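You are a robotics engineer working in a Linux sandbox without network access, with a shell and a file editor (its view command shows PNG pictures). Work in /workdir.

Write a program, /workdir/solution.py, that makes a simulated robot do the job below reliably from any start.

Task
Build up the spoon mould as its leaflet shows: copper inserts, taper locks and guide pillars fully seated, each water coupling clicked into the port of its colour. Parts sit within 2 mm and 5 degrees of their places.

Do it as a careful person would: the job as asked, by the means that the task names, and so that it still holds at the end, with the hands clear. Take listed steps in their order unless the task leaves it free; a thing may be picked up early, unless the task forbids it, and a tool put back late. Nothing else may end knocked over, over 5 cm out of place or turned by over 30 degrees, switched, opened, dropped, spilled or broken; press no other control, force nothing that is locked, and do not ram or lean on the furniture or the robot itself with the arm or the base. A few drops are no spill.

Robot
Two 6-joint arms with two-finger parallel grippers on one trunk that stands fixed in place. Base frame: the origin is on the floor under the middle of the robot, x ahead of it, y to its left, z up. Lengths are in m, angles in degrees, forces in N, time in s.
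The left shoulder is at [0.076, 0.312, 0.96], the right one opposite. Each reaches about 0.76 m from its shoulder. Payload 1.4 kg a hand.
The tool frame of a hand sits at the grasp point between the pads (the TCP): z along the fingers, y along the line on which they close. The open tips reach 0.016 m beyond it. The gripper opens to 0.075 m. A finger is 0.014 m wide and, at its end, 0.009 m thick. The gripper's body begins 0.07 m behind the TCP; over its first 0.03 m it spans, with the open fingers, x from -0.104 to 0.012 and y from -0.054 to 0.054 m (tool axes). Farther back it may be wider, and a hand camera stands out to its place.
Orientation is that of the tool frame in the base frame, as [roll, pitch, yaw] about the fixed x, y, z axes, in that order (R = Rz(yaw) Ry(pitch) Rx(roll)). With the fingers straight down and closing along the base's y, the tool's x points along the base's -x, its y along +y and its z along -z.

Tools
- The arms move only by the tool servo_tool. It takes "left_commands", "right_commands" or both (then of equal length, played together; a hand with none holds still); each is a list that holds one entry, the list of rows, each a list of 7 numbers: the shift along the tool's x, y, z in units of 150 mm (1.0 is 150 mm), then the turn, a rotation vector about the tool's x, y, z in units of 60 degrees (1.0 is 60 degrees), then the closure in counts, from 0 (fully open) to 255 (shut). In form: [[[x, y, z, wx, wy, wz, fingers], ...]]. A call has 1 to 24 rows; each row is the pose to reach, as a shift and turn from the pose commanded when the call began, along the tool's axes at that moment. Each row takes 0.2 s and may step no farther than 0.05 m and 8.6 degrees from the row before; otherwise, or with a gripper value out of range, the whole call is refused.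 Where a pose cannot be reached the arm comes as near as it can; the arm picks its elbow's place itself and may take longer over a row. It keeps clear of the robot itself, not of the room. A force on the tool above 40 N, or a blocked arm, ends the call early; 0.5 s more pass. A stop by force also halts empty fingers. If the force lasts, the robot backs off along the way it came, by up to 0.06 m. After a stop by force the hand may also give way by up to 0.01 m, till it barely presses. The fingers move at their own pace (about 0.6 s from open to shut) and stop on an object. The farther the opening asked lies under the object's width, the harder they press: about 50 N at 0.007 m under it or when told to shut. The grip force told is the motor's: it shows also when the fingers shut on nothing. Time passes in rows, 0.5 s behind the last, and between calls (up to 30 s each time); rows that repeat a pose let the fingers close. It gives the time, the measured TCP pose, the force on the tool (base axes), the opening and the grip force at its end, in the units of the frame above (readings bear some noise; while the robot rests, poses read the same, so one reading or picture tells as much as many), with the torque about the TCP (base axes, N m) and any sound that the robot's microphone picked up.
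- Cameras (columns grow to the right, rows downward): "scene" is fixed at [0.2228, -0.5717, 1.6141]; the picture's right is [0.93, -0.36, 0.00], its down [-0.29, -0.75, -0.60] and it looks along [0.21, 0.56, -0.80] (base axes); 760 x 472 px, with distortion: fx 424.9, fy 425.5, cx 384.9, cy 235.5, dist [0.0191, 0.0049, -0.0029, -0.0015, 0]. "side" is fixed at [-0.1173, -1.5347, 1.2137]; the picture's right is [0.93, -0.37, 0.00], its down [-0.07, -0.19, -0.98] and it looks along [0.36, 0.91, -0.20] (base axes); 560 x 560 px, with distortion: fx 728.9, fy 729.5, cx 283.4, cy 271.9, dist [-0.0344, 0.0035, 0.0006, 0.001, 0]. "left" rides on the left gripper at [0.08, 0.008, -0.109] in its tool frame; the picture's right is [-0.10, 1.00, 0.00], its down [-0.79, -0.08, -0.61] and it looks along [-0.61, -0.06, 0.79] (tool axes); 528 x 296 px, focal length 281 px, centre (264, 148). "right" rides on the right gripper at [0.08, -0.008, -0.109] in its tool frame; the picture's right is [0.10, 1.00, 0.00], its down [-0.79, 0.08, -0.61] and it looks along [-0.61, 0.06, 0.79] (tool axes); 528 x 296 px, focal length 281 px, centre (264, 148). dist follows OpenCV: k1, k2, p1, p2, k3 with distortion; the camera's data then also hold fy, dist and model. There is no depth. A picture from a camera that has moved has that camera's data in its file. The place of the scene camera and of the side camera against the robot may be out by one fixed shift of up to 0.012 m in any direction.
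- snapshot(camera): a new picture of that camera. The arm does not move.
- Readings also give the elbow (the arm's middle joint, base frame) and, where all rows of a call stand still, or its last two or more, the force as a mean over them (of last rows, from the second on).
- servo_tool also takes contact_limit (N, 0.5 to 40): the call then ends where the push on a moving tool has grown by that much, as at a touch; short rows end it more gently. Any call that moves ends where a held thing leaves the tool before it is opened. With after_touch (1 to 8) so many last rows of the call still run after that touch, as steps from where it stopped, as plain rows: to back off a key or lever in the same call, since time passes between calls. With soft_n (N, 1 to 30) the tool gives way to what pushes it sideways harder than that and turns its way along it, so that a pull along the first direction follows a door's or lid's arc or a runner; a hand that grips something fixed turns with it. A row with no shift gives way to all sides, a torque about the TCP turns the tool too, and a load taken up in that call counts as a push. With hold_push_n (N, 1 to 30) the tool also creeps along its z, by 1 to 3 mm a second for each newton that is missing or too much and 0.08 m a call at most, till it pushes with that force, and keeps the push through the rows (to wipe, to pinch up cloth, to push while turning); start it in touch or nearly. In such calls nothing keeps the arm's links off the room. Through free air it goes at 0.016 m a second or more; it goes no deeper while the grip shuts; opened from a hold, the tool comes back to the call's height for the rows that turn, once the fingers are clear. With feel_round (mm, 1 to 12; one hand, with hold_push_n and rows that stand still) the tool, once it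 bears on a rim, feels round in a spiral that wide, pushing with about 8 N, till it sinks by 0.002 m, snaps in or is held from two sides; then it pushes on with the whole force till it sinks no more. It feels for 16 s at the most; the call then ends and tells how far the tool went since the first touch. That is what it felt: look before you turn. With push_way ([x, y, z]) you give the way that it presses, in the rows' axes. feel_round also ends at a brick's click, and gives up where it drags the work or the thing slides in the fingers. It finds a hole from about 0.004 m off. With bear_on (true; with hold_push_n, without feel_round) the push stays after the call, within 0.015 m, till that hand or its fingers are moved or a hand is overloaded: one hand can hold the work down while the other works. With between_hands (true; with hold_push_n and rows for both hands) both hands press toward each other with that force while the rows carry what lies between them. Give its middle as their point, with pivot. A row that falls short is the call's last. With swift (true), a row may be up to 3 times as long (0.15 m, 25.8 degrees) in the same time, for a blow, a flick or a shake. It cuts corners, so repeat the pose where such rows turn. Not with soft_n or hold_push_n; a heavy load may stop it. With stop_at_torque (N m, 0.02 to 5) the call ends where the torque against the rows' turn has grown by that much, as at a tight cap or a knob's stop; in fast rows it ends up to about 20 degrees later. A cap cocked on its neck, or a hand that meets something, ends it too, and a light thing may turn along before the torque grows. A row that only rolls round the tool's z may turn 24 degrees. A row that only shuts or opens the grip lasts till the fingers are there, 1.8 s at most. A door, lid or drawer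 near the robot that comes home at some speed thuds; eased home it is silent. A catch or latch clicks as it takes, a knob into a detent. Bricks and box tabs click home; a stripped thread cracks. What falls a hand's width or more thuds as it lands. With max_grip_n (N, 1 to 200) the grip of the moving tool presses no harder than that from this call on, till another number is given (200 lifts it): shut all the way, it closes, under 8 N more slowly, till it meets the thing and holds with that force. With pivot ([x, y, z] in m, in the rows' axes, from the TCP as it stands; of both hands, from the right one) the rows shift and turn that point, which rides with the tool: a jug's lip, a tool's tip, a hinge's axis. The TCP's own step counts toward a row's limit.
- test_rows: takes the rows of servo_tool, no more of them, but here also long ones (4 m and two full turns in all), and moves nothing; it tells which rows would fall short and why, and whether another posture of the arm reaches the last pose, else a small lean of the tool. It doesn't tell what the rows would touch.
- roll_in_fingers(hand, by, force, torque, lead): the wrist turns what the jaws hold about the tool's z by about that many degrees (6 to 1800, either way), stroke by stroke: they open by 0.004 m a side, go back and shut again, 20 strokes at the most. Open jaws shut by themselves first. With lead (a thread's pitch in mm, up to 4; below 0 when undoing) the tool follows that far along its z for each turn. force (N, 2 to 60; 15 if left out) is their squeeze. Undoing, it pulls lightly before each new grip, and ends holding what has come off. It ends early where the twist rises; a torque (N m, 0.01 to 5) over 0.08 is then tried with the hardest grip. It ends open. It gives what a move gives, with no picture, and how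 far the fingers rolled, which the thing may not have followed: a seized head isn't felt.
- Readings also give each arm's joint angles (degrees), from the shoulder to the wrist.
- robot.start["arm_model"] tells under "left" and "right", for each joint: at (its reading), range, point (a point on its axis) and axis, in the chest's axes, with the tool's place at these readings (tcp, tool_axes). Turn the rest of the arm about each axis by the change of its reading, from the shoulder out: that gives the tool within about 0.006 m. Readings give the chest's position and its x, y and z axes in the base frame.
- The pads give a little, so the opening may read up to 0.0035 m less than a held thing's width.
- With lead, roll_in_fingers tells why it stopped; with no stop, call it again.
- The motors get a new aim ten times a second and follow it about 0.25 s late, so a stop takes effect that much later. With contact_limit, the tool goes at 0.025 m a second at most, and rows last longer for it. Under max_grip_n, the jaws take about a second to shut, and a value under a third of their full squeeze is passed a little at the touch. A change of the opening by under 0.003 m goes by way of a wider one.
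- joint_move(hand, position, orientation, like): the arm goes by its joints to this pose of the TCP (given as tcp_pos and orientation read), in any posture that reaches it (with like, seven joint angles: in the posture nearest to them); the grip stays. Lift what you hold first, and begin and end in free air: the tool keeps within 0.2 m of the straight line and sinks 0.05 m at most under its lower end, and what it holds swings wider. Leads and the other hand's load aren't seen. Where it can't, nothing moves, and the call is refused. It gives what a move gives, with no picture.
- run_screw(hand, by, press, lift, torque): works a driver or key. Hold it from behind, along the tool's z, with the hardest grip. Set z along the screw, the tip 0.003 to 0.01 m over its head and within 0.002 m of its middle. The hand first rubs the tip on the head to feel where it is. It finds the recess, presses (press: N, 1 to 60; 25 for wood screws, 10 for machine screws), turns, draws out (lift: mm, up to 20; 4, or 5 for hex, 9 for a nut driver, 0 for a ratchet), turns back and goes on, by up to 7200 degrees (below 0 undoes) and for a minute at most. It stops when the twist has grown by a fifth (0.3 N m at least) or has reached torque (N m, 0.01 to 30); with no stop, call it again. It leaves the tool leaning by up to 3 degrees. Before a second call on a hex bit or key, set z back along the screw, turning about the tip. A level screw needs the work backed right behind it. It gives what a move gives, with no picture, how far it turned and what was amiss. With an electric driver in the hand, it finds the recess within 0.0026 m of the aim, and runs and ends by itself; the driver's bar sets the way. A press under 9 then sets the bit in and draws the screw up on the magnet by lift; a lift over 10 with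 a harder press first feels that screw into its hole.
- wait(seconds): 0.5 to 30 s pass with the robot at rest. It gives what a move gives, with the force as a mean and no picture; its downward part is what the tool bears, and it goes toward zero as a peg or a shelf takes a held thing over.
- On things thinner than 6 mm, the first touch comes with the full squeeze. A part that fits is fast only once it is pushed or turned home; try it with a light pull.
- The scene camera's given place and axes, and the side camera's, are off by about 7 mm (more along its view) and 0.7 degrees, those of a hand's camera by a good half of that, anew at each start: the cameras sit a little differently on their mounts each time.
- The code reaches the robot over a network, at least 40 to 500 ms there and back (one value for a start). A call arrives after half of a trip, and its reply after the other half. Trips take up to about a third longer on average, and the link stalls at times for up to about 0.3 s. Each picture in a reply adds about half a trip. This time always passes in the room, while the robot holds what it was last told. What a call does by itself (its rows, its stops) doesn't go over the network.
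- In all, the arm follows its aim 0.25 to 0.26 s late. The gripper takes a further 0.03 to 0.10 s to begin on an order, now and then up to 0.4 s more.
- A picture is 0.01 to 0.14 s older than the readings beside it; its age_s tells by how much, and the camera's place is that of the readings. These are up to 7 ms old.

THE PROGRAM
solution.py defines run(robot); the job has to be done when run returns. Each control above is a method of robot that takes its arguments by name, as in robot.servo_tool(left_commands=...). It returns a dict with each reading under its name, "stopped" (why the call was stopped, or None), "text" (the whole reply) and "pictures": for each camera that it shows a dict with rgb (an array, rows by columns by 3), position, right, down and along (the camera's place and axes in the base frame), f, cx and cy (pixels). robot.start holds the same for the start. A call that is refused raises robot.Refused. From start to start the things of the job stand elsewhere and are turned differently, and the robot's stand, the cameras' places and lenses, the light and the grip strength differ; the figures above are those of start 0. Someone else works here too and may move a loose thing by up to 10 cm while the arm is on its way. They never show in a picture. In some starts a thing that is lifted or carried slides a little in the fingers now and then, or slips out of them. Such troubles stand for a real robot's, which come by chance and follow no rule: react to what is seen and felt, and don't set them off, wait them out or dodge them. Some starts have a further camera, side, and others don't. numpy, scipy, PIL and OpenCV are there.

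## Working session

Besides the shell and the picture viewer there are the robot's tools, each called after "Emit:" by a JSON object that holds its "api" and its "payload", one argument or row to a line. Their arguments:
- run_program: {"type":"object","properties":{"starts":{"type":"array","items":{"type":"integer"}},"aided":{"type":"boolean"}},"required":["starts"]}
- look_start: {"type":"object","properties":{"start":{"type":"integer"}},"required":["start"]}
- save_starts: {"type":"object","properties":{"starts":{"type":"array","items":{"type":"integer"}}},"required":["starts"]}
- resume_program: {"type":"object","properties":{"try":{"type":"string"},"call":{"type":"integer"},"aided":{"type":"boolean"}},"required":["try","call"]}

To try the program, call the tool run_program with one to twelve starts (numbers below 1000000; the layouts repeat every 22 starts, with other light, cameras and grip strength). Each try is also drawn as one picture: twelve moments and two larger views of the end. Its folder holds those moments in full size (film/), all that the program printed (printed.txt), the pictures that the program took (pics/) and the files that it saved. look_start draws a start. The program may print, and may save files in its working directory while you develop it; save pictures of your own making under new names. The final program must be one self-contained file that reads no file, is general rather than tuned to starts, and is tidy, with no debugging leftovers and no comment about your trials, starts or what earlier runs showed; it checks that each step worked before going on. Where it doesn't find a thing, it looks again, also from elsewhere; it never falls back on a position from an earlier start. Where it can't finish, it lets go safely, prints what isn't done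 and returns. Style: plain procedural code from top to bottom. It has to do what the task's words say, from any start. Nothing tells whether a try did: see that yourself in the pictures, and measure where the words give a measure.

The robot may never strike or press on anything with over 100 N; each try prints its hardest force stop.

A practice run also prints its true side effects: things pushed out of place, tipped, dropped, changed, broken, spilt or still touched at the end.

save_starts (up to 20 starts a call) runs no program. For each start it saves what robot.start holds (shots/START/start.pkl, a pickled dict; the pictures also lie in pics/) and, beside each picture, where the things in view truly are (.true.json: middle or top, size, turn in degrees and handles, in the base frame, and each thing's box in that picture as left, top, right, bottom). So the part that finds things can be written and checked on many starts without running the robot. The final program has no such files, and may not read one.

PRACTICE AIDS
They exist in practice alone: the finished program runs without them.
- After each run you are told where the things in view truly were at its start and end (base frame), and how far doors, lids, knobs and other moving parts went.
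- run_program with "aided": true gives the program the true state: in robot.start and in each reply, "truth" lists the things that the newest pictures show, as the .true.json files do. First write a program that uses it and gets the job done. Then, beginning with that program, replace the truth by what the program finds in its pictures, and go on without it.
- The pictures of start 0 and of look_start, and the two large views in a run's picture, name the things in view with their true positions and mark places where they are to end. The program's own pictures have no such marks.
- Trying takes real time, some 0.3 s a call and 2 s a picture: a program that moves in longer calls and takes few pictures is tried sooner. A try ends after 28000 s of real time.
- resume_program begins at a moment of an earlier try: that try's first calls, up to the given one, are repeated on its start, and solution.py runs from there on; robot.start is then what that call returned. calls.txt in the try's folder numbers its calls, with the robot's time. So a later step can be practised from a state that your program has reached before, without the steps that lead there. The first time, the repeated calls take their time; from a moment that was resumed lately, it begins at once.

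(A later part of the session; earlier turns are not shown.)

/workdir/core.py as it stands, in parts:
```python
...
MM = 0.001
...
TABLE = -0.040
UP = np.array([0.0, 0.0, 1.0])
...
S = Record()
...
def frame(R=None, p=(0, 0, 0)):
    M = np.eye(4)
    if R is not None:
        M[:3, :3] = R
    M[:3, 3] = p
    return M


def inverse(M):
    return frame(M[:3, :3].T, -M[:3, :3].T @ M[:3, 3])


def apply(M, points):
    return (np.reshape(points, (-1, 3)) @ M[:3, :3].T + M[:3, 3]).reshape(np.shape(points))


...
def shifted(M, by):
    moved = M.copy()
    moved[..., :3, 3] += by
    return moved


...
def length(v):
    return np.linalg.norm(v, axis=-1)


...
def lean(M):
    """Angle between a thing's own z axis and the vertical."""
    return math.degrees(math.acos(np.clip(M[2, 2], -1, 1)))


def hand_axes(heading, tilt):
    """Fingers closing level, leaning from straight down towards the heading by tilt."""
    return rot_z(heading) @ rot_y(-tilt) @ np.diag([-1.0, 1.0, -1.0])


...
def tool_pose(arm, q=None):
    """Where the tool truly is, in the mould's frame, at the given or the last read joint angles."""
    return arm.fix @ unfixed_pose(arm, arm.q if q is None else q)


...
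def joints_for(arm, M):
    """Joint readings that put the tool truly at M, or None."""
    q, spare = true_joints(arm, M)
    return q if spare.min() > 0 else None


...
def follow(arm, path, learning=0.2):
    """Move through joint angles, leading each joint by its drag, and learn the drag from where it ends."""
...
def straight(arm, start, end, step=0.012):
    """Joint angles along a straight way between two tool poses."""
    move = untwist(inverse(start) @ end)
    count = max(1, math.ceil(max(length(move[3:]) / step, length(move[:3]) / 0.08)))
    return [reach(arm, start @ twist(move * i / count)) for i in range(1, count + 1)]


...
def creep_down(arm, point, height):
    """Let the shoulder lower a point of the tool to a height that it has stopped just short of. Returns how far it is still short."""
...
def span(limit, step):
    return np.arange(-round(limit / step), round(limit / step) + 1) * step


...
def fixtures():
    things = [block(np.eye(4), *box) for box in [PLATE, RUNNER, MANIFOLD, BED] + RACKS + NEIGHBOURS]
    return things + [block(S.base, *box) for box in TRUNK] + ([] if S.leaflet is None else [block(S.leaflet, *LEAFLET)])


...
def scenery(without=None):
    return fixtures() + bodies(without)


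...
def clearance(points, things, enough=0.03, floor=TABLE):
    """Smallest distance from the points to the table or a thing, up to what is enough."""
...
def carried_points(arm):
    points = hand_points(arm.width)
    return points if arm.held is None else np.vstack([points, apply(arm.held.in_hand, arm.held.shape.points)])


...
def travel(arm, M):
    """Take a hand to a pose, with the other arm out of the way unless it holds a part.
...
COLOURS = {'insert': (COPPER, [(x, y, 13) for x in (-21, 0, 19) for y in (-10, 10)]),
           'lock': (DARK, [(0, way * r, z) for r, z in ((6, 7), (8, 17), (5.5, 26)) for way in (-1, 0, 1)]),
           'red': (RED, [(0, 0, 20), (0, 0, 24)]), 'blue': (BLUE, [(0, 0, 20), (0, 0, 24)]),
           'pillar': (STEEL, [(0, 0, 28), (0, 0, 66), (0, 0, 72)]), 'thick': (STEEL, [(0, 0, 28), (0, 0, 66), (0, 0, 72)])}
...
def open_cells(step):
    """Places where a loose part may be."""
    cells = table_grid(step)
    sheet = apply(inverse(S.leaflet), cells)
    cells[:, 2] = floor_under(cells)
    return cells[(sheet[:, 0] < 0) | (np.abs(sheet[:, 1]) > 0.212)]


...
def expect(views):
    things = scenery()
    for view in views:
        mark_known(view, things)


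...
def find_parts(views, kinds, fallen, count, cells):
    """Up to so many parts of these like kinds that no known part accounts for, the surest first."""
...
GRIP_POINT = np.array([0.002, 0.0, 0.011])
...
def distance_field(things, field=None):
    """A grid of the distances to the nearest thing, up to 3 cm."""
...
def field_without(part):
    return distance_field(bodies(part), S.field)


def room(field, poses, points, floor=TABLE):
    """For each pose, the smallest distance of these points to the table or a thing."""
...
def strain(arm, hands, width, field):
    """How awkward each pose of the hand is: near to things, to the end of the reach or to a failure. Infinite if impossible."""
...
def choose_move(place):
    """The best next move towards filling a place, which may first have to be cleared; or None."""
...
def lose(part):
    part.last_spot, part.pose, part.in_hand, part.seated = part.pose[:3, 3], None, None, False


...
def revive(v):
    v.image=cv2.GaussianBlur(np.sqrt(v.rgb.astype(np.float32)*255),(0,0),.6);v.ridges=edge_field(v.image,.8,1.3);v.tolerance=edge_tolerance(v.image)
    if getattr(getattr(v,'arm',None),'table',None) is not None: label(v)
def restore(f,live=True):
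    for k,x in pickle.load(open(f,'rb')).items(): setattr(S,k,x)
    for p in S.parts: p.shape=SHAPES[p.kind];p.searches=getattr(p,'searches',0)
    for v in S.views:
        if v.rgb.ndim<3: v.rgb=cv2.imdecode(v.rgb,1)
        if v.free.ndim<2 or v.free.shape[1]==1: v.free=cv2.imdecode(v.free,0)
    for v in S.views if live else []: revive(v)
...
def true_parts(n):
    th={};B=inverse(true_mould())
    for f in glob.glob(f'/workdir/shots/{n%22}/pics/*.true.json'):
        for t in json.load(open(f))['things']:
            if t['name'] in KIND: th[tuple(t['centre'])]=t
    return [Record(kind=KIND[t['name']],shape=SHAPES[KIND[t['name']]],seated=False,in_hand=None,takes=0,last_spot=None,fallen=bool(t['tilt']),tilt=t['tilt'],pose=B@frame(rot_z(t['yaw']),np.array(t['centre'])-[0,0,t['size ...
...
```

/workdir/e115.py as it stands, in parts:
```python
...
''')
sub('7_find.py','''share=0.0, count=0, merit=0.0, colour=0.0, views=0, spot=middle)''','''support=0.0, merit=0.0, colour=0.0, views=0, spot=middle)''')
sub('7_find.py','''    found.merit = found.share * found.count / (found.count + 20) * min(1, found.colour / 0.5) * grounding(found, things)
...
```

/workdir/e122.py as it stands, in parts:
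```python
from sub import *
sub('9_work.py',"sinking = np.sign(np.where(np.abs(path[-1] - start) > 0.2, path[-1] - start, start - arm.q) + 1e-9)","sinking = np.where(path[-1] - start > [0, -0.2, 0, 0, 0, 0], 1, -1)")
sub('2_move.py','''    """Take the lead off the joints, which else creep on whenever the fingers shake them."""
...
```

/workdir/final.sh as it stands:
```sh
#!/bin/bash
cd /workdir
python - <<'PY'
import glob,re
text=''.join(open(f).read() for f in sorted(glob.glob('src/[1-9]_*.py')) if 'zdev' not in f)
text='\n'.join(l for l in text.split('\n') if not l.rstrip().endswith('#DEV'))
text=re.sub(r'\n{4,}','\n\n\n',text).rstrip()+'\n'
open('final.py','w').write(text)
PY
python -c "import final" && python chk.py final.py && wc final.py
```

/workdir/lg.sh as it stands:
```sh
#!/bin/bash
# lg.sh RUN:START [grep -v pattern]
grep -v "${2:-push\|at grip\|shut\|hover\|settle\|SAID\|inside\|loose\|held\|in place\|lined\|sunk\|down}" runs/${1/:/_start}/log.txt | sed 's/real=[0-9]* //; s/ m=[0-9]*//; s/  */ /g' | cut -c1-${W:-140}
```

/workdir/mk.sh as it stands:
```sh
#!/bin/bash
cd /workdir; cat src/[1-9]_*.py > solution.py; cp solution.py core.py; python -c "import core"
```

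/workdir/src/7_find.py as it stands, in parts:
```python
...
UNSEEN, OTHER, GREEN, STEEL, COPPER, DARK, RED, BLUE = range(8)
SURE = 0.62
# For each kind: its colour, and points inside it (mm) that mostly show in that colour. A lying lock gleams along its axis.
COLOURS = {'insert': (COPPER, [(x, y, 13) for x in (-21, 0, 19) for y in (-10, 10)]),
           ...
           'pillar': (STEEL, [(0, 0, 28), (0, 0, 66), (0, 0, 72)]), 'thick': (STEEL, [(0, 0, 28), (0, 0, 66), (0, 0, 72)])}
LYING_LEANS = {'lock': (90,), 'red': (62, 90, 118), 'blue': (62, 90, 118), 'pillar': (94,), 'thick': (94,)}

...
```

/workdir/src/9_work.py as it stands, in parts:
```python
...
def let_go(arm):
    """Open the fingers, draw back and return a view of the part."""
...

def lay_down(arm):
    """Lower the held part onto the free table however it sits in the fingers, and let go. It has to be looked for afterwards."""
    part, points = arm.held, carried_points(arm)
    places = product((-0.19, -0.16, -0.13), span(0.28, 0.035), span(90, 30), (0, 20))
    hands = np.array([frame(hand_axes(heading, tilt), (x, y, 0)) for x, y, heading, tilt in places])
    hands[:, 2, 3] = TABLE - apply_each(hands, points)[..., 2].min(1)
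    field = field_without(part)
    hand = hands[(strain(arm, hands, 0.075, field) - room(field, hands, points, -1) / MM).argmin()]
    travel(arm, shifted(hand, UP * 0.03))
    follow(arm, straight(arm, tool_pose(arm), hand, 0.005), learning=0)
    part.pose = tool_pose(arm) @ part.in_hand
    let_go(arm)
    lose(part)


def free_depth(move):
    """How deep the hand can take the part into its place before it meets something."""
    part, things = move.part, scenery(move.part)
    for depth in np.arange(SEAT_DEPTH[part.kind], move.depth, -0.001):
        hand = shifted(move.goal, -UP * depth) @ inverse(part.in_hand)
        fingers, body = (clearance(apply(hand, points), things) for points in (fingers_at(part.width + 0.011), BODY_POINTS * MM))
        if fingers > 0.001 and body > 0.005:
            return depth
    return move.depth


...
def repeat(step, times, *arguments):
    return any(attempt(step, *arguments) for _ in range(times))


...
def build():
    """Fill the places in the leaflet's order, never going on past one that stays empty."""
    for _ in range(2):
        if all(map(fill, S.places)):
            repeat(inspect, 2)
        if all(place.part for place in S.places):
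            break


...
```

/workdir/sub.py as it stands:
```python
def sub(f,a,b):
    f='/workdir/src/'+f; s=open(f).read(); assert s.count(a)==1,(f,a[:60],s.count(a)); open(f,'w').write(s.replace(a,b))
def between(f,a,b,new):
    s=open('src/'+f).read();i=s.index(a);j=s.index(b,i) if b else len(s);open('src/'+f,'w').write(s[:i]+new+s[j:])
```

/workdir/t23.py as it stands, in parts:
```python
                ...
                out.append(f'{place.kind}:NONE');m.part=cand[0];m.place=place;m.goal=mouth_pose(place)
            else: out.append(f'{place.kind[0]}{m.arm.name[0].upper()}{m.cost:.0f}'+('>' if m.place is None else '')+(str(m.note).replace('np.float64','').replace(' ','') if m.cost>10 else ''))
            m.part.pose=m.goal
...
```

View /workdir/v/a.png

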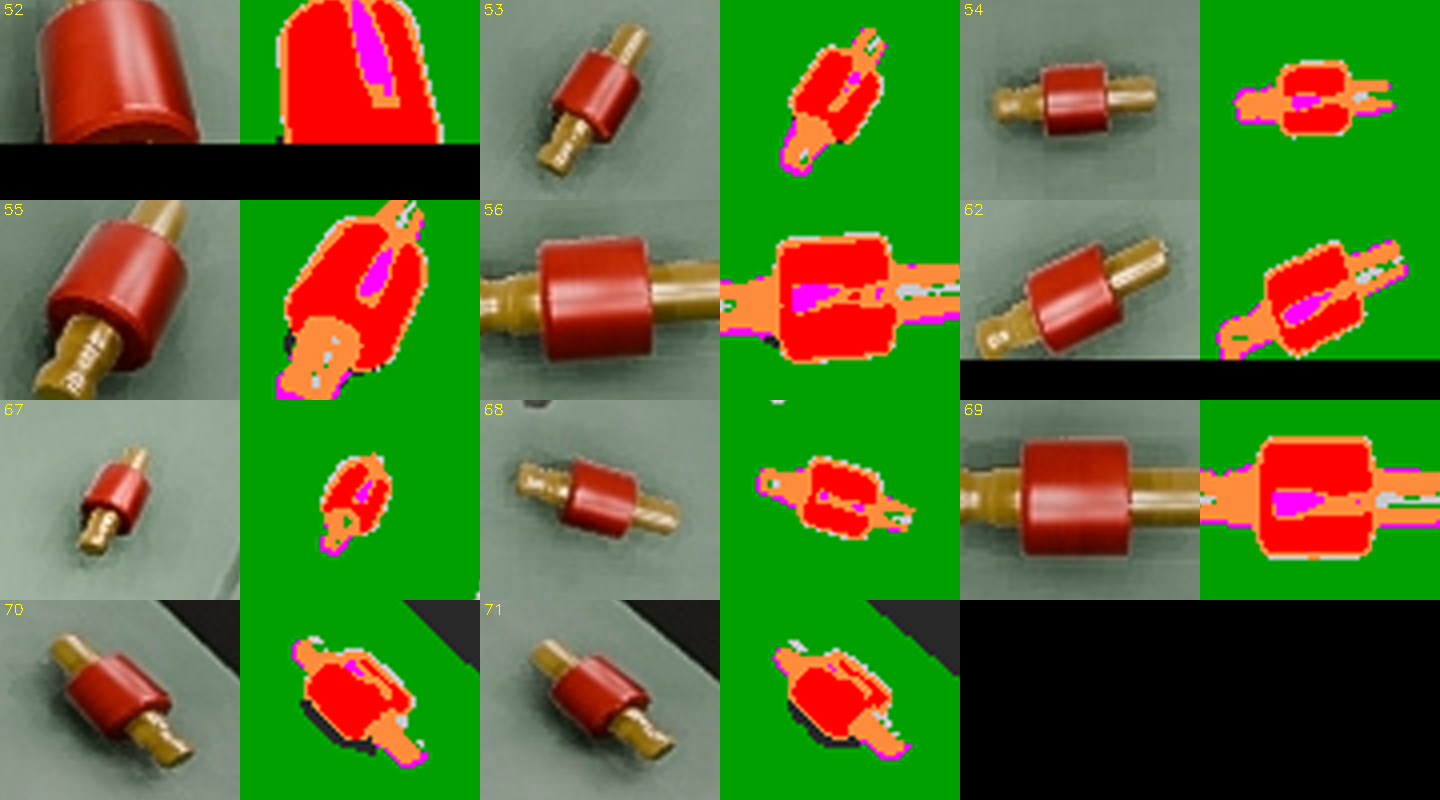

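```bash
cd /workdir; cat > t123.py <<'EOF'
from ld import *
OLD=[(0,0,20),(0,0,24)]
NEW=[(0,y,z) for y in (-5,0,5) for z in (20,24)]
def both(vs,kind,fallen,cells,n=2):
    out=[]
    for c in (OLD,NEW):
        COLOURS[kind]=(COLOURS[kind][0],c)
        out.append([(round(f.merit,2),round(f.colour,2),(f.spot[:2]/MM).round().astype(int).tolist(),round(lean(f.pose))) for f in find_parts(vs,[kind],fallen,n,cells)])
    print('  ',kind,fallen,*out,flush=True)
core.restore('runs/054_start9/S.pkl',False);S.field=distance_field(fixtures())
for p in S.parts:
    if p.kind=='red' or p.kind=='pillar' and p.fallen: p.pose=None
for v in S.views[53:70]: revive(v)
cells=open_cells(.003);cells=cells[length(cells[:,:2]-[-.189,.13])<.125]
for vs in (S.views[53:55],S.views[53:57],S.views[53:70]):
    expect(vs);both(vs,'red',True,cells,1)
for d in sorted(glob.glob('runs/052_*')+glob.glob('runs/047_*')+['runs/044_start253','runs/044_start255','runs/043_start249','runs/044_start258']):
    core.restore(d+'/S0.pkl');S.field=distance_field(fixtures());vs=S.views;expect(vs);cells=open_cells(.003)
    print(d[5:])
    for kind in ('red','blue'): both(vs,kind,kind=='blue' and int(d[-3:])%22 in(7,11,13),cells)
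EOF
time python t123.py 2>&1 | sed 's/np.float64//g'
```

```text
   red True [(0.66, 0.8, [-185, 167], 94)] [(0.78, 0.6, [-190, 167], 91)]
   red True [(0.69, 0.44, [-190, 167], 88)] [(0.82, 0.67, [-190, 167], 89)]
   red True [] [(0.82, 0.67, [-190, 167], 88)]
043_start249
   red False [(0.86, 0.88, [106, 194], 0)] [(0.86, 0.88, [106, 194], 0)]
   blue True [(0.85, 0.57, [23, 197], 121), (0.43, 0.63, [-62, 134], 136)] [(0.85, 0.72, [23, 197], 121), (0.43, 0.52, [-62, 134], 136), (0.41, 0.49, [-56, 151], 140)]
044_start253
   red False [(0.75, 0.89, [-119, 237], 0)] [(0.75, 0.89, [-119, 237], 0)]
   blue True [(0.79, 0.82, [30, 185], 91), (0.42, 0.78, [-66, 123], 97)] [(0.79, 0.82, [30, 185], 91), (0.44, 0.53, [-55, 128], 52)]
044_start255
   red False [(0.8, 0.71, [-147, 277], 0)] [(0.8, 0.81, [-147, 277], 0)]
   blue True [(0.79, 0.56, [125, 168], 91), (0.46, 0.76, [-50, 138], 102), (0.43, 0.47, [-67, 132], 73), (0.42, 0.56, [-82, 142], 128)] [(0.79, 0.65, [125, 168], 91), (0.46, 0.73, [-50, 138], 102), (0.42, 0.55, [-82, 142], 128)]
044_start258
   red False [(0.62, 0.44, [103, 87], 0)] [(0.59, 0.42, [103, 87], 0)]
   blue False [(0.73, 0.6, [-18, 179], 0)] [(0.73, 0.65, [-18, 179], 0)]
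047_start257
   red False [(0.79, 0.82, [-98, 230], 0)] [(0.79, 0.83, [-98, 230], 0)]
   blue False [(0.84, 0.84, [88, 202], 0)] [(0.84, 0.89, [88, 202], 0)]
047_start259
   red False [(0.84, 0.89, [119, 213], 0)] [(0.84, 0.88, [119, 213], 0)]
   blue False [(0.81, 0.58, [37, 178], 0)] [(0.81, 0.67, [37, 178], 0)]
047_start260
   red False [(0.81, 0.87, [-98, 131], 0)] [(0.81, 0.87, [-98, 131], 0)]
   blue False [(0.86, 0.57, [-167, 235], 0)] [(0.86, 0.67, [-167, 235], 0)]
047_start261
   red False [(0.81, 0.8, [-139, 156], 0)] [(0.8, 0.73, [-139, 156], 0)]
   blue False [(0.87, 0.88, [81, 285], 0)] [(0.87, 0.92, [81, 285], 0)]
047_start262
   red False [(0.83, 0.84, [-49, 186], 0)] [(0.83, 0.88, [-49, 186], 0)]
   blue False [(0.83, 0.71, [-210, 117], 0)] [(0.83, 0.62, [-210, 117], 0)]
047_start263
   red False [(0.66, 0.88, [-56, 201], 0)] [(0.66, 0.88, [-56, 201], 0)]
   blue False [(0.76, 0.86, [20, 269], 0)] [(0.76, 0.87, [20, 269], 0)]
047_start279
   red False [(0.83, 0.81, [-98, 230], 0)] [(0.83, 0.81, [-98, 230], 0)]
   blue False [(0.85, 0.95, [88, 202], 0)] [(0.85, 0.95, [88, 202], 0)]
047_start282
   red False [(0.75, 0.88, [-98, 132], 0)] [(0.75, 0.9, [-98, 132], 0)]
   blue False [(0.86, 0.73, [-166, 234], 0)] [(0.86, 0.76, [-166, 234], 0)]
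052_start264
   red False [(0.81, 0.91, [81, 185], 0)] [(0.81, 0.91, [81, 185], 0)]
   blue False [(0.87, 0.77, [-98, 153], 0)] [(0.87, 0.79, [-98, 153], 0)]
052_start265
   red False [(0.76, 0.56, [-142, 249], 0)] [(0.76, 0.74, [-142, 249], 0)]
   blue False [(0.85, 0.73, [-86, 232], 0)] [(0.85, 0.81, [-86, 232], 0)]
052_start266
   red False [(0.82, 0.91, [-84, 227], 0)] [(0.82, 0.91, [-84, 227], 0)]
   blue False [(0.89, 0.82, [-46, 282], 0)] [(0.89, 0.83, [-46, 282], 0)]
052_start267
   red False [(0.78, 0.92, [-33, 224], 0)] [(0.78, 0.88, [-33, 224], 0)]
   blue False [(0.91, 0.86, [173, 254], 0)] [(0.91, 0.92, [173, 254], 0)]
052_start268
   red False [(0.59, 0.67, [103, 107], 0)] [(0.59, 0.55, [103, 107], 0)]
   blue False [(0.86, 0.71, [-159, 190], 0)] [(0.86, 0.71, [-159, 190], 0)]
052_start274
   red False [(0.85, 0.93, [-88, 232], 0)] [(0.85, 0.93, [-88, 232], 0)]
   blue False [(0.85, 0.69, [114, -3], 0)] [(0.85, 0.66, [114, -3], 0)]
052_start301
   red False [(0.77, 0.83, [-98, 230], 0)] [(0.77, 0.81, [-98, 230], 0)]
   blue False [(0.8, 0.89, [88, 202], 0)] [(0.8, 0.93, [88, 202], 0)]
052_start304
   red False [(0.78, 0.86, [-98, 131], 0)] [(0.78, 0.88, [-98, 131], 0)]
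   blue False [(0.82, 0.57, [-167, 235], 0)] [(0.82, 0.67, [-167, 235], 0)]
real	2m51.362s
user	3m4.700s
sys	0m9.850s
```

```bash
cd /workdir; cat > /tmp/e.py <<'EOF'
from sub import *
between('7_find.py','# For each kind: its colour','LYING_LEANS','''# For each kind: its colour, and points inside it (mm) that mostly show in that colour. A lying part gleams along its axis.
SLEEVE = [(0, y, z) for y in (-5, 0, 5) for z in (20, 24)]
COLOURS = {'insert': (COPPER, [(x, y, 13) for x in (-21, 0, 19) for y in (-10, 10)]), 'red': (RED, SLEEVE), 'blue': (BLUE, SLEEVE),
           'lock': (DARK, [(0, way * r, z) for r, z in ((6, 7), (8, 17), (5.5, 26)) for way in (-1, 0, 1)]),
           'pillar': (STEEL, [(0, 0, 28), (0, 0, 66), (0, 0, 72)]), 'thick': (STEEL, [(0, 0, 28), (0, 0, 66), (0, 0, 72)])}
''')
between('9_work.py','def lay_down(arm):','def free_depth','''def resting_hand(arm):
    """A pose of the hand that puts the held part on the free table, well inside its edges and as upright as it gets."""
    part, points, field = arm.held, carried_points(arm), field_without(arm.held)
    choices = product((-0.15, -0.12, -0.06), span(0.21, 0.03), span(90, 30), range(-30, 71, 5))
    hands = np.array([frame(hand_axes(heading, tilt), (x, y, 0)) for x, y, heading, tilt in choices])
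    hands[:, 2, 3] = [TABLE - apply(hand, points)[:, 2].min() for hand in hands]
    poses = hands @ part.in_hand
    costs = strain(arm, hands, part.width + 0.011, field) + 20 * (1 - np.abs(poses[:, 2, 2])) ** 0.5
    return hands[(costs + np.maximum(0, 12 - room(field, poses, part.shape.points, -1) / MM) ** 2).argmin()]


def lay_down(arm):
    """Lower the held part onto the table however it sits in the fingers, and let go. It has to be looked for afterwards."""
    part, hand = arm.held, resting_hand(arm)
    travel(arm, shifted(hand, UP * 0.03))
    follow(arm, straight(arm, tool_pose(arm), hand, 0.005), learning=0)
    creep_down(arm, GRIP_POINT, apply(hand, GRIP_POINT)[2])
    part.pose = tool_pose(arm) @ part.in_hand
    let_go(arm)
    lose(part)


''')
sub('9_work.py','''        if all(map(fill, S.places)):
            repeat(inspect, 2)
        if all(place.part for place in S.places):
            break
''','''        if not all(map(fill, S.places)):
            return
        repeat(inspect, 2)
        if all(place.part for place in S.places):
            return
''')
EOF
PYTHONPATH=. python /tmp/e.py; ./mk.sh; ./final.sh; cat > t124.py <<'EOF'
from ld import *
for n in (0,2,9):
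    core.restore(f'runs/054_start{n}/S0.pkl',False);S.field=distance_field(fixtures());S.failures=[]
    S.parts=true_parts(n)
    for p in S.parts: p.doubts=0;p.searches=0;p.confirmed=False;p.width=0
    for kind in ('lock','pillar','red','insert'):
        place=next(p for p in S.places if p.kind==kind)
        m=choose_move(place);a=m.arm;p=m.part
        p.in_hand=inverse(m.hold);a.held=p;p.width=a.width=m.width
        t=time.time();h=resting_hand(a);P=h@p.in_hand
        print(n,kind,a.name,P[:3,3]/MM,round(lean(P)),round(180-lean(h)),round(clearance(apply(h,carried_points(a)),scenery(p),floor=-1)/MM),joints_for(a,h) is not None,round(time.time()-t,1))
        a.held=None;p.in_hand=None
EOF
python t124.py
```

```text
unused set()
  2423  16343 120878 final.py
0 lock left [-150.    114.46  -40.  ] 0 40 16 True 0.8
0 pillar left [-150.    116.23  -40.  ] 0 30 25 True 0.8
0 red left [-150.    115.33  -40.  ] 0 35 24 True 0.9
0 insert left [-150.     26.23  -40.  ] 0 30 18 True 0.8
2 lock left [-147.66 -214.05  -40.  ] 0 35 22 True 0.6
2 pillar left [-150.   -216.36  -40.  ] 0 45 30 True 0.7
2 red left [-150.    2.  -40.] 0 0 12 True 0.6
2 insert left [-150.   -215.54  -40.  ] 0 40 14 True 0.6
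9 lock right [-147.66 -115.95  -40.  ] 0 35 12 True 0.7
9 pillar right [-143.82 -123.57  -40.  ] 0 50 18 True 0.7
9 red left [-150.  122.  -40.] 0 0 13 True 0.6
9 insert left [-145.2    27.23  -40.  ] 0 40 15 True 0.6
```

```bash
cd /workdir; ls exp.py survey_only 2>&1; cp -r src bak/src_run055; cp final.py solution.py; cp final.py bak/final_055.py; python -c "import solution"; md5sum solution.py
```

```text
ls: cannot access 'exp.py': No such file or directory
ls: cannot access 'survey_only': No such file or directory
20987bb18b2f6699814392bfb1a4d9a7  solution.py
```

Emit:
{"api": "run_program", "payload": {
  "starts": [269,270,271,272,273,275,276,277]
}}

```text
start 269: the program ran to its end; ended at 949 s after 500 calls; force stops 0; side effects: none; picture: runs/055_start269/film.png
truly, at the start (base frame, m): cavity insert middle [0.64, 0.09, 0.752], turned -80.0 degrees; cavity insert middle [0.347, 0.11, 0.752], turned -56.0 degrees; cavity insert middle [0.387, -0.141, 0.752], turned 132.0 degrees; cavity insert middle [0.359, -0.003, 0.752], turned 36.0 degrees; guide pillar middle [0.648, 0.008, 0.778], turned 109.0 degrees; guide pillar middle [0.594, -0.06, 0.778], turned -4.0 degrees; guide pillar middle [0.501, -0.228, 0.778], turned 82.0 degrees; thick guide pillar middle [0.648, -0.195, 0.778], turned -140.0 degrees; taper lock middle [0.422, 0.368, 0.757], turned 23.0 degrees; taper lock middle [0.335, 0.204, 0.757], turned -65.0 degrees; blue water coupling middle [0.386, 0.289, 0.763], turned 117.0 degrees; red water coupling middle [0.488, 0.316, 0.763], turned -70.0 degrees; blue hose plug middle [0.346, -0.338, 0.747], turned 180.0 degrees; yellow hose plug middle [0.386, -0.338, 0.747], turned 180.0 degrees; blue hose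 plug middle [0.426, -0.338, 0.747], turned 180.0 degrees; yellow hose plug middle [0.466, -0.338, 0.747], turned 180.0 degrees
truly, at the end (base frame, m): cavity insert middle [0.494, 0.053, 0.779], turned -90.0 degrees; cavity insert middle [0.556, 0.147, 0.779], turned 89.0 degrees; cavity insert middle [0.556, 0.053, 0.779], turned -90.0 degrees; cavity insert middle [0.494, 0.147, 0.779], turned 90.0 degrees; guide pillar middle [0.459, 0.202, 0.792], turned 75.0 degrees; guide pillar middle [0.591, 0.202, 0.792], turned -94.0 degrees; guide pillar middle [0.591, -0.002, 0.792], turned 172.0 degrees; thick guide pillar middle [0.459, -0.002, 0.792], turned -51.0 degrees; taper lock middle [0.597, 0.1, 0.786], turned 53.0 degrees; taper lock middle [0.453, 0.1, 0.786], turned -6.0 degrees; blue water coupling middle [0.501, 0.248, 0.783], turned -123.0 degrees; red water coupling middle [0.549, 0.248, 0.783], turned 5.0 degrees; blue hose plug middle [0.346, -0.338, 0.747], turned 180.0 degrees; yellow hose plug middle [0.386, -0.338, 0.747], turned 180.0 degrees; blue hose plug middle [0.426, -0.338, 0.747], turned 180.0 degrees; yellow hose plug middle [0.466, -0.338, 0.747], turned 180.0 degrees
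Trying again: the fingers did not get to the part
The mould is built up.

start 270: the program ran to its end; ended at 742 s after 426 calls; force stops 1, the hardest at 40 N; side effects: none; picture: runs/055_start270/film.png
truly, at the start (base frame, m): cavity insert middle [0.44, 0.235, 0.752], turned -28.0 degrees; cavity insert middle [0.349, 0.103, 0.752], turned 149.0 degrees; cavity insert middle [0.422, -0.086, 0.752], turned 34.0 degrees; cavity insert middle [0.424, -0.261, 0.752], turned 152.0 degrees; guide pillar middle [0.69, -0.29, 0.778], turned 180.0 degrees; guide pillar middle [0.697, -0.245, 0.778], turned 47.0 degrees; guide pillar middle [0.469, -0.177, 0.778], turned -126.0 degrees; thick guide pillar middle [0.617, -0.287, 0.778], turned 73.0 degrees; taper lock middle [0.696, 0.203, 0.757], turned 7.0 degrees; taper lock middle [0.512, 0.269, 0.757], turned 162.0 degrees; blue water coupling middle [0.559, 0.226, 0.763], turned 165.0 degrees; red water coupling middle [0.699, 0.268, 0.763], turned 47.0 degrees; blue hose plug middle [0.396, -0.438, 0.747], turned 180.0 degrees; yellow hose plug middle [0.436, -0.438, 0.747], turned 180.0 degrees; blue hose plug middle [0.476, -0.438, 0.747], turned 180.0 degrees; yellow hose plug middle [0.516, -0.438, 0.747], turned 180.0 degrees
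truly, at the end (base frame, m): cavity insert middle [0.606, -0.047, 0.779], turned -90.0 degrees; cavity insert middle [0.544, 0.047, 0.779], turned 90.0 degrees; cavity insert middle [0.606, 0.047, 0.779], turned 90.0 degrees; cavity insert middle [0.544, -0.047, 0.779], turned -90.0 degrees; guide pillar middle [0.641, -0.102, 0.792], turned 180.0 degrees; guide pillar middle [0.509, 0.102, 0.792], turned 63.0 degrees; guide pillar middle [0.641, 0.102, 0.792], turned -96.0 degrees; thick guide pillar middle [0.509, -0.102, 0.792], turned 42.0 degrees; taper lock middle [0.503, 0.0, 0.786], turned 22.0 degrees; taper lock middle [0.647, 0.0, 0.786], turned 146.0 degrees; blue water coupling middle [0.551, 0.148, 0.783], turned 107.0 degrees; red water coupling middle [0.599, 0.148, 0.783], turned -14.0 degrees; blue hose plug middle [0.396, -0.438, 0.747], turned 180.0 degrees; yellow hose plug middle [0.436, -0.438, 0.747], turned 180.0 degrees; blue hose plug middle [0.476, -0.438, 0.747], turned 180.0 degrees; yellow hose plug middle [0.516, -0.438, 0.747], turned 180.0 degrees
Trying again: the left arm was stopped: stopped in row 1 (left hand): the force on the tool passed its limit at 40 N (the readings are from after the stop); the commanded pose is now the measured one
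The mould is built up.

start 271: the program ran to its end; ended at 813 s after 460 calls; force stops 0; side effects: none; picture: runs/055_start271/film.png
truly, at the start (base frame, m): cavity insert middle [0.416, 0.199, 0.752], turned -167.0 degrees; cavity insert middle [0.364, 0.003, 0.752], turned -116.0 degrees; cavity insert middle [0.349, 0.107, 0.752], turned 70.0 degrees; cavity insert middle [0.355, -0.125, 0.752], turned -54.0 degrees; guide pillar middle [0.628, -0.005, 0.778], turned -119.0 degrees; guide pillar middle [0.365, -0.211, 0.778], turned -111.0 degrees; guide pillar middle [0.389, -0.038, 0.75], turned -95.0 degrees; thick guide pillar middle [0.742, -0.27, 0.778], turned -59.0 degrees; taper lock middle [0.37, 0.261, 0.757], turned -142.0 degrees; taper lock middle [0.552, 0.288, 0.757], turned 35.0 degrees; blue water coupling middle [0.548, 0.197, 0.755], turned 143.0 degrees; red water coupling middle [0.631, 0.195, 0.763], turned 0.0 degrees; blue hose plug middle [0.346, -0.438, 0.747], turned 180.0 degrees; yellow hose plug middle [0.386, -0.438, 0.747], turned 180.0 degrees
truly, at the end (base frame, m): cavity insert middle [0.556, 0.047, 0.779], turned 90.0 degrees; cavity insert middle [0.556, -0.047, 0.779], turned -90.0 degrees; cavity insert middle [0.494, 0.047, 0.779], turned 90.0 degrees; cavity insert middle [0.494, -0.047, 0.779], turned -90.0 degrees; guide pillar middle [0.591, -0.102, 0.792], turned -163.0 degrees; guide pillar middle [0.591, 0.102, 0.792], turned -96.0 degrees; guide pillar middle [0.459, 0.102, 0.792], turned 162.0 degrees; thick guide pillar middle [0.459, -0.102, 0.792], turned -104.0 degrees; taper lock middle [0.597, 0.0, 0.786], turned 128.0 degrees; taper lock middle [0.453, 0.0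, 0.786], turned -10.0 degrees; blue water coupling middle [0.501, 0.148, 0.783], turned -54.0 degrees; red water coupling middle [0.549, 0.148, 0.783], turned -60.0 degrees; blue hose plug middle [0.346, -0.438, 0.747], turned 180.0 degrees; yellow hose plug middle [0.386, -0.438, 0.747], turned 180.0 degrees; blue hose plug middle [0.426, -0.438, 0.747], turned 180.0 degrees; yellow hose plug middle [0.466, -0.438, 0.747], turned 180.0 degrees
The mould is built up.

start 272: the program ran to its end; ended at 819 s after 427 calls; force stops 0; side effects: none; picture: runs/055_start272/film.png
truly, at the start (base frame, m): cavity insert middle [0.418, 0.248, 0.752], turned 154.0 degrees; cavity insert middle [0.404, 0.039, 0.752], turned 170.0 degrees; cavity insert middle [0.534, -0.249, 0.752], turned 76.0 degrees; cavity insert middle [0.402, -0.035, 0.752], turned -142.0 degrees; guide pillar middle [0.429, -0.242, 0.778], turned 178.0 degrees; guide pillar middle [0.686, -0.037, 0.778], turned 109.0 degrees; guide pillar middle [0.592, -0.232, 0.778], turned 178.0 degrees; thick guide pillar middle [0.729, -0.226, 0.778], turned 141.0 degrees; taper lock middle [0.411, 0.097, 0.757], turned -84.0 degrees; taper lock middle [0.528, 0.239, 0.757], turned 102.0 degrees; blue water coupling middle [0.471, 0.314, 0.763], turned -137.0 degrees; red water coupling middle [0.412, 0.187, 0.763], turned 81.0 degrees; blue hose plug middle [0.396, -0.388, 0.747], turned 180.0 degrees; yellow hose plug middle [0.436, -0.388, 0.747], turned 180.0 degrees; blue hose plug middle [0.476, -0.388, 0.747], turned 180.0 degrees; yellow hose plug middle [0.516, -0.388, 0.747], turned 180.0 degrees
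truly, at the end (base frame, m): cavity insert middle [0.606, 0.097, 0.779], turned 90.0 degrees; cavity insert middle [0.544, 0.097, 0.779], turned 90.0 degrees; cavity insert middle [0.544, 0.003, 0.779], turned -90.0 degrees; cavity insert middle [0.606, 0.003, 0.779], turned -91.0 degrees; guide pillar middle [0.641, 0.152, 0.792], turned 162.0 degrees; guide pillar middle [0.509, 0.152, 0.792], turned 109.0 degrees; guide pillar middle [0.641, -0.052, 0.792], turned -137.0 degrees; thick guide pillar middle [0.509, -0.052, 0.792], turned 97.0 degrees; taper lock middle [0.647, 0.05, 0.786], turned -25.0 degrees; taper lock middle [0.503, 0.05, 0.786], turned 12.0 degrees; blue water coupling middle [0.551, 0.198, 0.783], turned -61.0 degrees; red water coupling middle [0.599, 0.198, 0.783], turned 81.0 degrees; blue hose plug middle [0.396, -0.388, 0.747], turned 180.0 degrees; yellow hose plug middle [0.436, -0.388, 0.747], turned 180.0 degrees; blue hose plug middle [0.476, -0.388, 0.747], turned 180.0 degrees; yellow hose plug middle [0.516, -0.388, 0.747], turned 180.0 degrees
The mould is built up.

start 273: the program ran to its end; ended at 819 s after 432 calls; force stops 0; side effects: none; picture: runs/055_start273/film.png
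truly, at the start (base frame, m): cavity insert middle [0.42, -0.181, 0.752], turned 2.0 degrees; cavity insert middle [0.369, 0.054, 0.752], turned 145.0 degrees; cavity insert middle [0.368, -0.047, 0.752], turned -98.0 degrees; cavity insert middle [0.33, -0.138, 0.752], turned -47.0 degrees; guide pillar middle [0.433, -0.262, 0.778], turned -129.0 degrees; guide pillar middle [0.503, -0.299, 0.778], turned -164.0 degrees; guide pillar middle [0.648, -0.135, 0.778], turned 128.0 degrees; thick guide pillar middle [0.675, -0.255, 0.778], turned 179.0 degrees; taper lock middle [0.407, 0.237, 0.757], turned 65.0 degrees; taper lock middle [0.391, 0.175, 0.757], turned 142.0 degrees; blue water coupling middle [0.462, 0.288, 0.763], turned 97.0 degrees; red water coupling middle [0.348, 0.284, 0.763], turned -64.0 degrees; blue hose plug middle [0.346, -0.438, 0.747], turned 180.0 degrees; yellow hose plug middle [0.386, -0.438, 0.747], turned 180.0 degrees; blue hose plug middle [0.426, -0.438, 0.747], turned 180.0 degrees; yellow hose plug middle [0.466, -0.438, 0.747], turned 180.0 degrees
truly, at the end (base frame, m): cavity insert middle [0.494, -0.047, 0.779], turned -90.0 degrees; cavity insert middle [0.556, 0.047, 0.779], turned 90.0 degrees; cavity insert middle [0.556, -0.047, 0.779], turned -90.0 degrees; cavity insert middle [0.494, 0.047, 0.779], turned 90.0 degrees; guide pillar middle [0.591, 0.102, 0.792], turned -145.0 degrees; guide pillar middle [0.591, -0.102, 0.792], turned 121.0 degrees; guide pillar middle [0.459, 0.102, 0.792], turned 173.0 degrees; thick guide pillar middle [0.459, -0.102, 0.792], turned 119.0 degrees; taper lock middle [0.453, 0.0, 0.786], turned 140.0 degrees; taper lock middle [0.597, 0.0, 0.786], turned 68.0 degrees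; blue water coupling middle [0.501, 0.148, 0.783], turned 22.0 degrees; red water coupling middle [0.549, 0.148, 0.784], turned -79.0 degrees; blue hose plug middle [0.346, -0.438, 0.747], turned 180.0 degrees; yellow hose plug middle [0.386, -0.438, 0.747], turned 180.0 degrees; blue hose plug middle [0.426, -0.438, 0.747], turned 180.0 degrees; yellow hose plug middle [0.466, -0.438, 0.747], turned 180.0 degrees
The mould is built up.

start 275: the program ran to its end; ended at 953 s after 457 calls; force stops 0; side effects: none; picture: runs/055_start275/film.png
truly, at the start (base frame, m): cavity insert middle [0.337, 0.157, 0.752], turned -165.0 degrees; cavity insert middle [0.363, 0.009, 0.752], turned -167.0 degrees; cavity insert middle [0.377, -0.299, 0.752], turned 37.0 degrees; cavity insert middle [0.345, -0.098, 0.752], turned -70.0 degrees; guide pillar middle [0.4, -0.116, 0.778], turned -94.0 degrees; guide pillar middle [0.604, -0.192, 0.778], turned -156.0 degrees; guide pillar middle [0.693, -0.244, 0.778], turned -180.0 degrees; thick guide pillar middle [0.514, -0.157, 0.778], turned 24.0 degrees; taper lock middle [0.684, 0.268, 0.757], turned -88.0 degrees; taper lock middle [0.454, 0.278, 0.757], turned -6.0 degrees; blue water coupling middle [0.556, 0.185, 0.75], turned -68.0 degrees; red water coupling middle [0.406, 0.238, 0.763], turned 60.0 degrees; blue hose plug middle [0.346, -0.438, 0.747], turned 180.0 degrees; yellow hose plug middle [0.386, -0.438, 0.747], turned 180.0 degrees; blue hose plug middle [0.426, -0.438, 0.747], turned 180.0 degrees; yellow hose plug middle [0.466, -0.438, 0.747], turned 180.0 degrees
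truly, at the end (base frame, m): cavity insert middle [0.556, -0.047, 0.779], turned -90.0 degrees; cavity insert middle [0.494, 0.047, 0.779], turned 90.0 degrees; cavity insert middle [0.556, 0.047, 0.779], turned 90.0 degrees; cavity insert middle [0.494, -0.047, 0.779], turned -90.0 degrees; guide pillar middle [0.591, 0.102, 0.792], turned -4.0 degrees; guide pillar middle [0.591, -0.102, 0.792], turned -156.0 degrees; guide pillar middle [0.459, 0.102, 0.792], turned -105.0 degrees; thick guide pillar middle [0.459, -0.102, 0.792], turned 9.0 degrees; taper lock middle [0.453, 0.0, 0.786], turned -92.0 degrees; taper lock middle [0.597, 0.0, 0.786], turned -50.0 degrees; blue water coupling middle [0.501, 0.148, 0.783], turned 168.0 degrees; red water coupling middle [0.549, 0.148, 0.783], turned 30.0 degrees; blue hose plug middle [0.346, -0.438, 0.747], turned 180.0 degrees; yellow hose plug middle [0.386, -0.438, 0.747], turned 180.0 degrees; blue hose plug middle [0.426, -0.438, 0.747], turned 180.0 degrees; yellow hose plug middle [0.466, -0.438, 0.747], turned 180.0 degrees
The mould is built up.

start 276: the program ran to its end; ended at 680 s after 402 calls; force stops 0; side effects: none; picture: runs/055_start276/film.png
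truly, at the start (base frame, m): cavity insert middle [0.38, 0.238, 0.752], turned -58.0 degrees; cavity insert middle [0.373, 0.042, 0.752], turned 171.0 degrees; cavity insert middle [0.385, -0.092, 0.752], turned 147.0 degrees; cavity insert middle [0.491, -0.297, 0.752], turned -134.0 degrees; guide pillar middle [0.607, -0.115, 0.778], turned 41.0 degrees; guide pillar middle [0.391, -0.218, 0.778], turned 114.0 degrees; guide pillar middle [0.633, 0.004, 0.778], turned 168.0 degrees; thick guide pillar middle [0.336, -0.234, 0.778], turned -46.0 degrees; taper lock middle [0.368, 0.153, 0.757], turned -101.0 degrees; taper lock middle [0.423, 0.315, 0.757], turned 118.0 degrees; blue water coupling middle [0.639, 0.32, 0.763], turned -89.0 degrees; red water coupling middle [0.502, 0.237, 0.763], turned -32.0 degrees; blue hose plug middle [0.346, -0.388, 0.747], turned 180.0 degrees; yellow hose plug middle [0.386, -0.388, 0.747], turned 180.0 degrees; blue hose plug middle [0.426, -0.388, 0.747], turned 180.0 degrees; yellow hose plug middle [0.466, -0.388, 0.747], turned 180.0 degrees
truly, at the end (base frame, m): cavity insert middle [0.556, 0.097, 0.779], turned 90.0 degrees; cavity insert middle [0.494, 0.097, 0.779], turned 90.0 degrees; cavity insert middle [0.556, 0.003, 0.779], turned -90.0 degrees; cavity insert middle [0.494, 0.003, 0.779], turned -90.0 degrees; guide pillar middle [0.591, -0.052, 0.792], turned 44.0 degrees; guide pillar middle [0.591, 0.152, 0.792], turned 110.0 degrees; guide pillar middle [0.459, 0.152, 0.792], turned 106.0 degrees; thick guide pillar middle [0.459, -0.052, 0.792], turned -31.0 degrees; taper lock middle [0.453, 0.05, 0.786], turned -72.0 degrees; taper lock middle [0.597, 0.05, 0.786], turned 157.0 degrees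; blue water coupling middle [0.501, 0.198, 0.783], turned 167.0 degrees; red water coupling middle [0.549, 0.198, 0.783], turned -33.0 degrees; blue hose plug middle [0.346, -0.388, 0.747], turned 180.0 degrees; yellow hose plug middle [0.386, -0.388, 0.747], turned 180.0 degrees; blue hose plug middle [0.426, -0.388, 0.747], turned 180.0 degrees; yellow hose plug middle [0.466, -0.388, 0.747], turned 180.0 degrees
The mould is built up.

start 277: the program ran to its end; ended at 1002 s after 540 calls; force stops 0; side effects: none; picture: runs/055_start277/film.png
truly, at the start (base frame, m): cavity insert middle [0.362, 0.093, 0.752], turned -7.0 degrees; cavity insert middle [0.368, 0.237, 0.752], turned 136.0 degrees; cavity insert middle [0.396, -0.127, 0.752], turned 151.0 degrees; cavity insert middle [0.354, -0.237, 0.752], turned -139.0 degrees; guide pillar middle [0.648, -0.061, 0.778], turned -48.0 degrees; guide pillar middle [0.545, -0.236, 0.778], turned 63.0 degrees; guide pillar middle [0.324, -0.163, 0.778], turned -108.0 degrees; thick guide pillar middle [0.451, -0.275, 0.778], turned -72.0 degrees; taper lock middle [0.641, 0.037, 0.757], turned 145.0 degrees; taper lock middle [0.455, 0.255, 0.757], turned -72.0 degrees; blue water coupling middle [0.65, 0.218, 0.75], turned -73.0 degrees; red water coupling middle [0.378, 0.327, 0.763], turned 156.0 degrees; blue hose plug middle [0.346, -0.388, 0.747], turned 180.0 degrees; yellow hose plug middle [0.386, -0.388, 0.747], turned 180.0 degrees; blue hose plug middle [0.426, -0.388, 0.747], turned 180.0 degrees; yellow hose plug middle [0.466, -0.388, 0.747], turned 180.0 degrees
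truly, at the end (base frame, m): cavity insert middle [0.494, 0.003, 0.779], turned -90.0 degrees; cavity insert middle [0.556, 0.097, 0.779], turned 90.0 degrees; cavity insert middle [0.494, 0.097, 0.779], turned 90.0 degrees; cavity insert middle [0.556, 0.003, 0.779], turned -90.0 degrees; guide pillar middle [0.459, 0.152, 0.792], turned -106.0 degrees; guide pillar middle [0.591, -0.052, 0.792], turned 138.0 degrees; guide pillar middle [0.591, 0.152, 0.792], turned -76.0 degrees; thick guide pillar middle [0.459, -0.052, 0.792], turned 109.0 degrees; taper lock middle [0.453, 0.05, 0.786], turned 150.0 degrees; taper lock middle [0.597, 0.05, 0.786], turned -117.0 degrees; blue water coupling middle [0.501, 0.198, 0.783], turned -123.0 degrees; red water coupling middle [0.549, 0.198, 0.783], turned 142.0 degrees; blue hose plug middle [0.346, -0.388, 0.747], turned 180.0 degrees; yellow hose plug middle [0.386, -0.388, 0.747], turned 180.0 degrees; blue hose plug middle [0.426, -0.388, 0.747], turned 180.0 degrees; yellow hose plug middle [0.466, -0.388, 0.747], turned 180.0 degrees
Trying again: the fingers did not close on the part
The mould is built up.
```

```bash
cd /workdir; ls runs/055_start270; head -5 runs/055_start270/calls.txt | cut -c1-200; grep -n -i "stop\|force" runs/055_start270/calls.txt | head | cut -c1-300; W=200 ./lg.sh 052:267 zzz | grep -B14 -A8 "Trying again: .*force" | cut -c1-200
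```

```text
calls.txt
film
film.png
pics
printed.txt
solution.py
1 3.1 s joint_move
2 4.0 s joint_move
3 7.6 s servo_tool
4 8.4 s joint_move
5 8.6 s snapshot
 lined [ 0.8 -0.9 0.6] [-0.1 -0.3 0.4 -0.3 0.1 0.2] [ 1 1 -1 -1 1 1]
 lined [3.7 1.6 1.5] [-0.1 0.2 -0.6 -0.4 0.1 0.3] [ 1 1 -1 -1 1 1]
 lined [2. 0.6 0.8] [-0.1 0.4 -0.9 0.4 0.1 0. ] [ 1 1 -1 -1 1 1]
 lined [1.9 0.7 0.1] [-0.1 0.3 -0.5 -0.1 0.1 0.2] [ 1 1 -1 -1 1 1]
 sunk [-0.1 -2.5 -0.1] [-0.1 -0.4 0.7 -0.1 0.3 0.3]
 at grip [ 0.5 -1.9 0.8]
 shut 0.0616
 hover [ 4.8 2.8 21.2] True [ 0.2 0. -0. -0.6 -1. 0.5]
 held 1.0 70 [ 0.1 -0.1 -0.1 -1. -0.2 1.6] 0.99 70 [ 0.3 -0.2 -0.2 -1.1 -0.1 1.8]
 settle [0.7, 1.0, 0.7] down [-0.2 0.3 -1.7] lean 0.4 depth 6
 push 2 [-0.6 0.1 -1.9] [3.5, 1.4, -1.3]
 held 0.92 48 [ 0. 0.1 -0.1 -0.2 0. 0.2] 0.53 92 [ 0.2 -26.8 -0.3 11.9 -0.3 -0.2]
 inside [-0.3 -0.6 -7.1] True
 SAID 259.3 stopped in row 1 (right hand): the force on the tool passed its limit at 40 N (the readings are from after the stop); the commanded pose is now the measured one
Trying again: the right arm was stopped: stopped in row 1 (right hand): the force on the tool passed its limit at 40 N (the readings are from after the stop); the commanded pose is now the measured on
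MOVE insert [ 31. -47.] -> [ 31. -47.] right 11.1 (0, (90, 37.5, 24.3, 0), [0, 0], 8.4, 1.7) [t=264 cpu=52 v=25]
 loose 0.27 0.59 104 0.71 [ 0.4 -0.3 -0.2] [True]
 in place 0.93 98 rise -0.0 lean 0.3 [ 0. -0.3] [True]
MOVE insert [-173.9 -75.5] -> [-31. 47.] left 0.8 (0, (180, 35.0, 24.3, 0), [0, 0], 0.1, 0.7) [t=270 cpu=53 v=27]
 loose 0.11 0.12 116 0.0 [ 0. -0. 0.] [False]
 stock insert fallen=False merit 0.82 views 2 colour 0.73 at [-195.4 6.9 -28. ] lean 0 [0.82, 0.61]
 claim insert merit 0.82 at [-195.4 6.9 -28. ] lean 0 [0.82, 0.61]
MOVE insert [-195.4 6.9] -> [-31. 47.] left 0.6 (0, (180, 35.0, 24.3, 0), [0, 0], 0.0, 0.6) [t=291 cpu=57 v=30]
```

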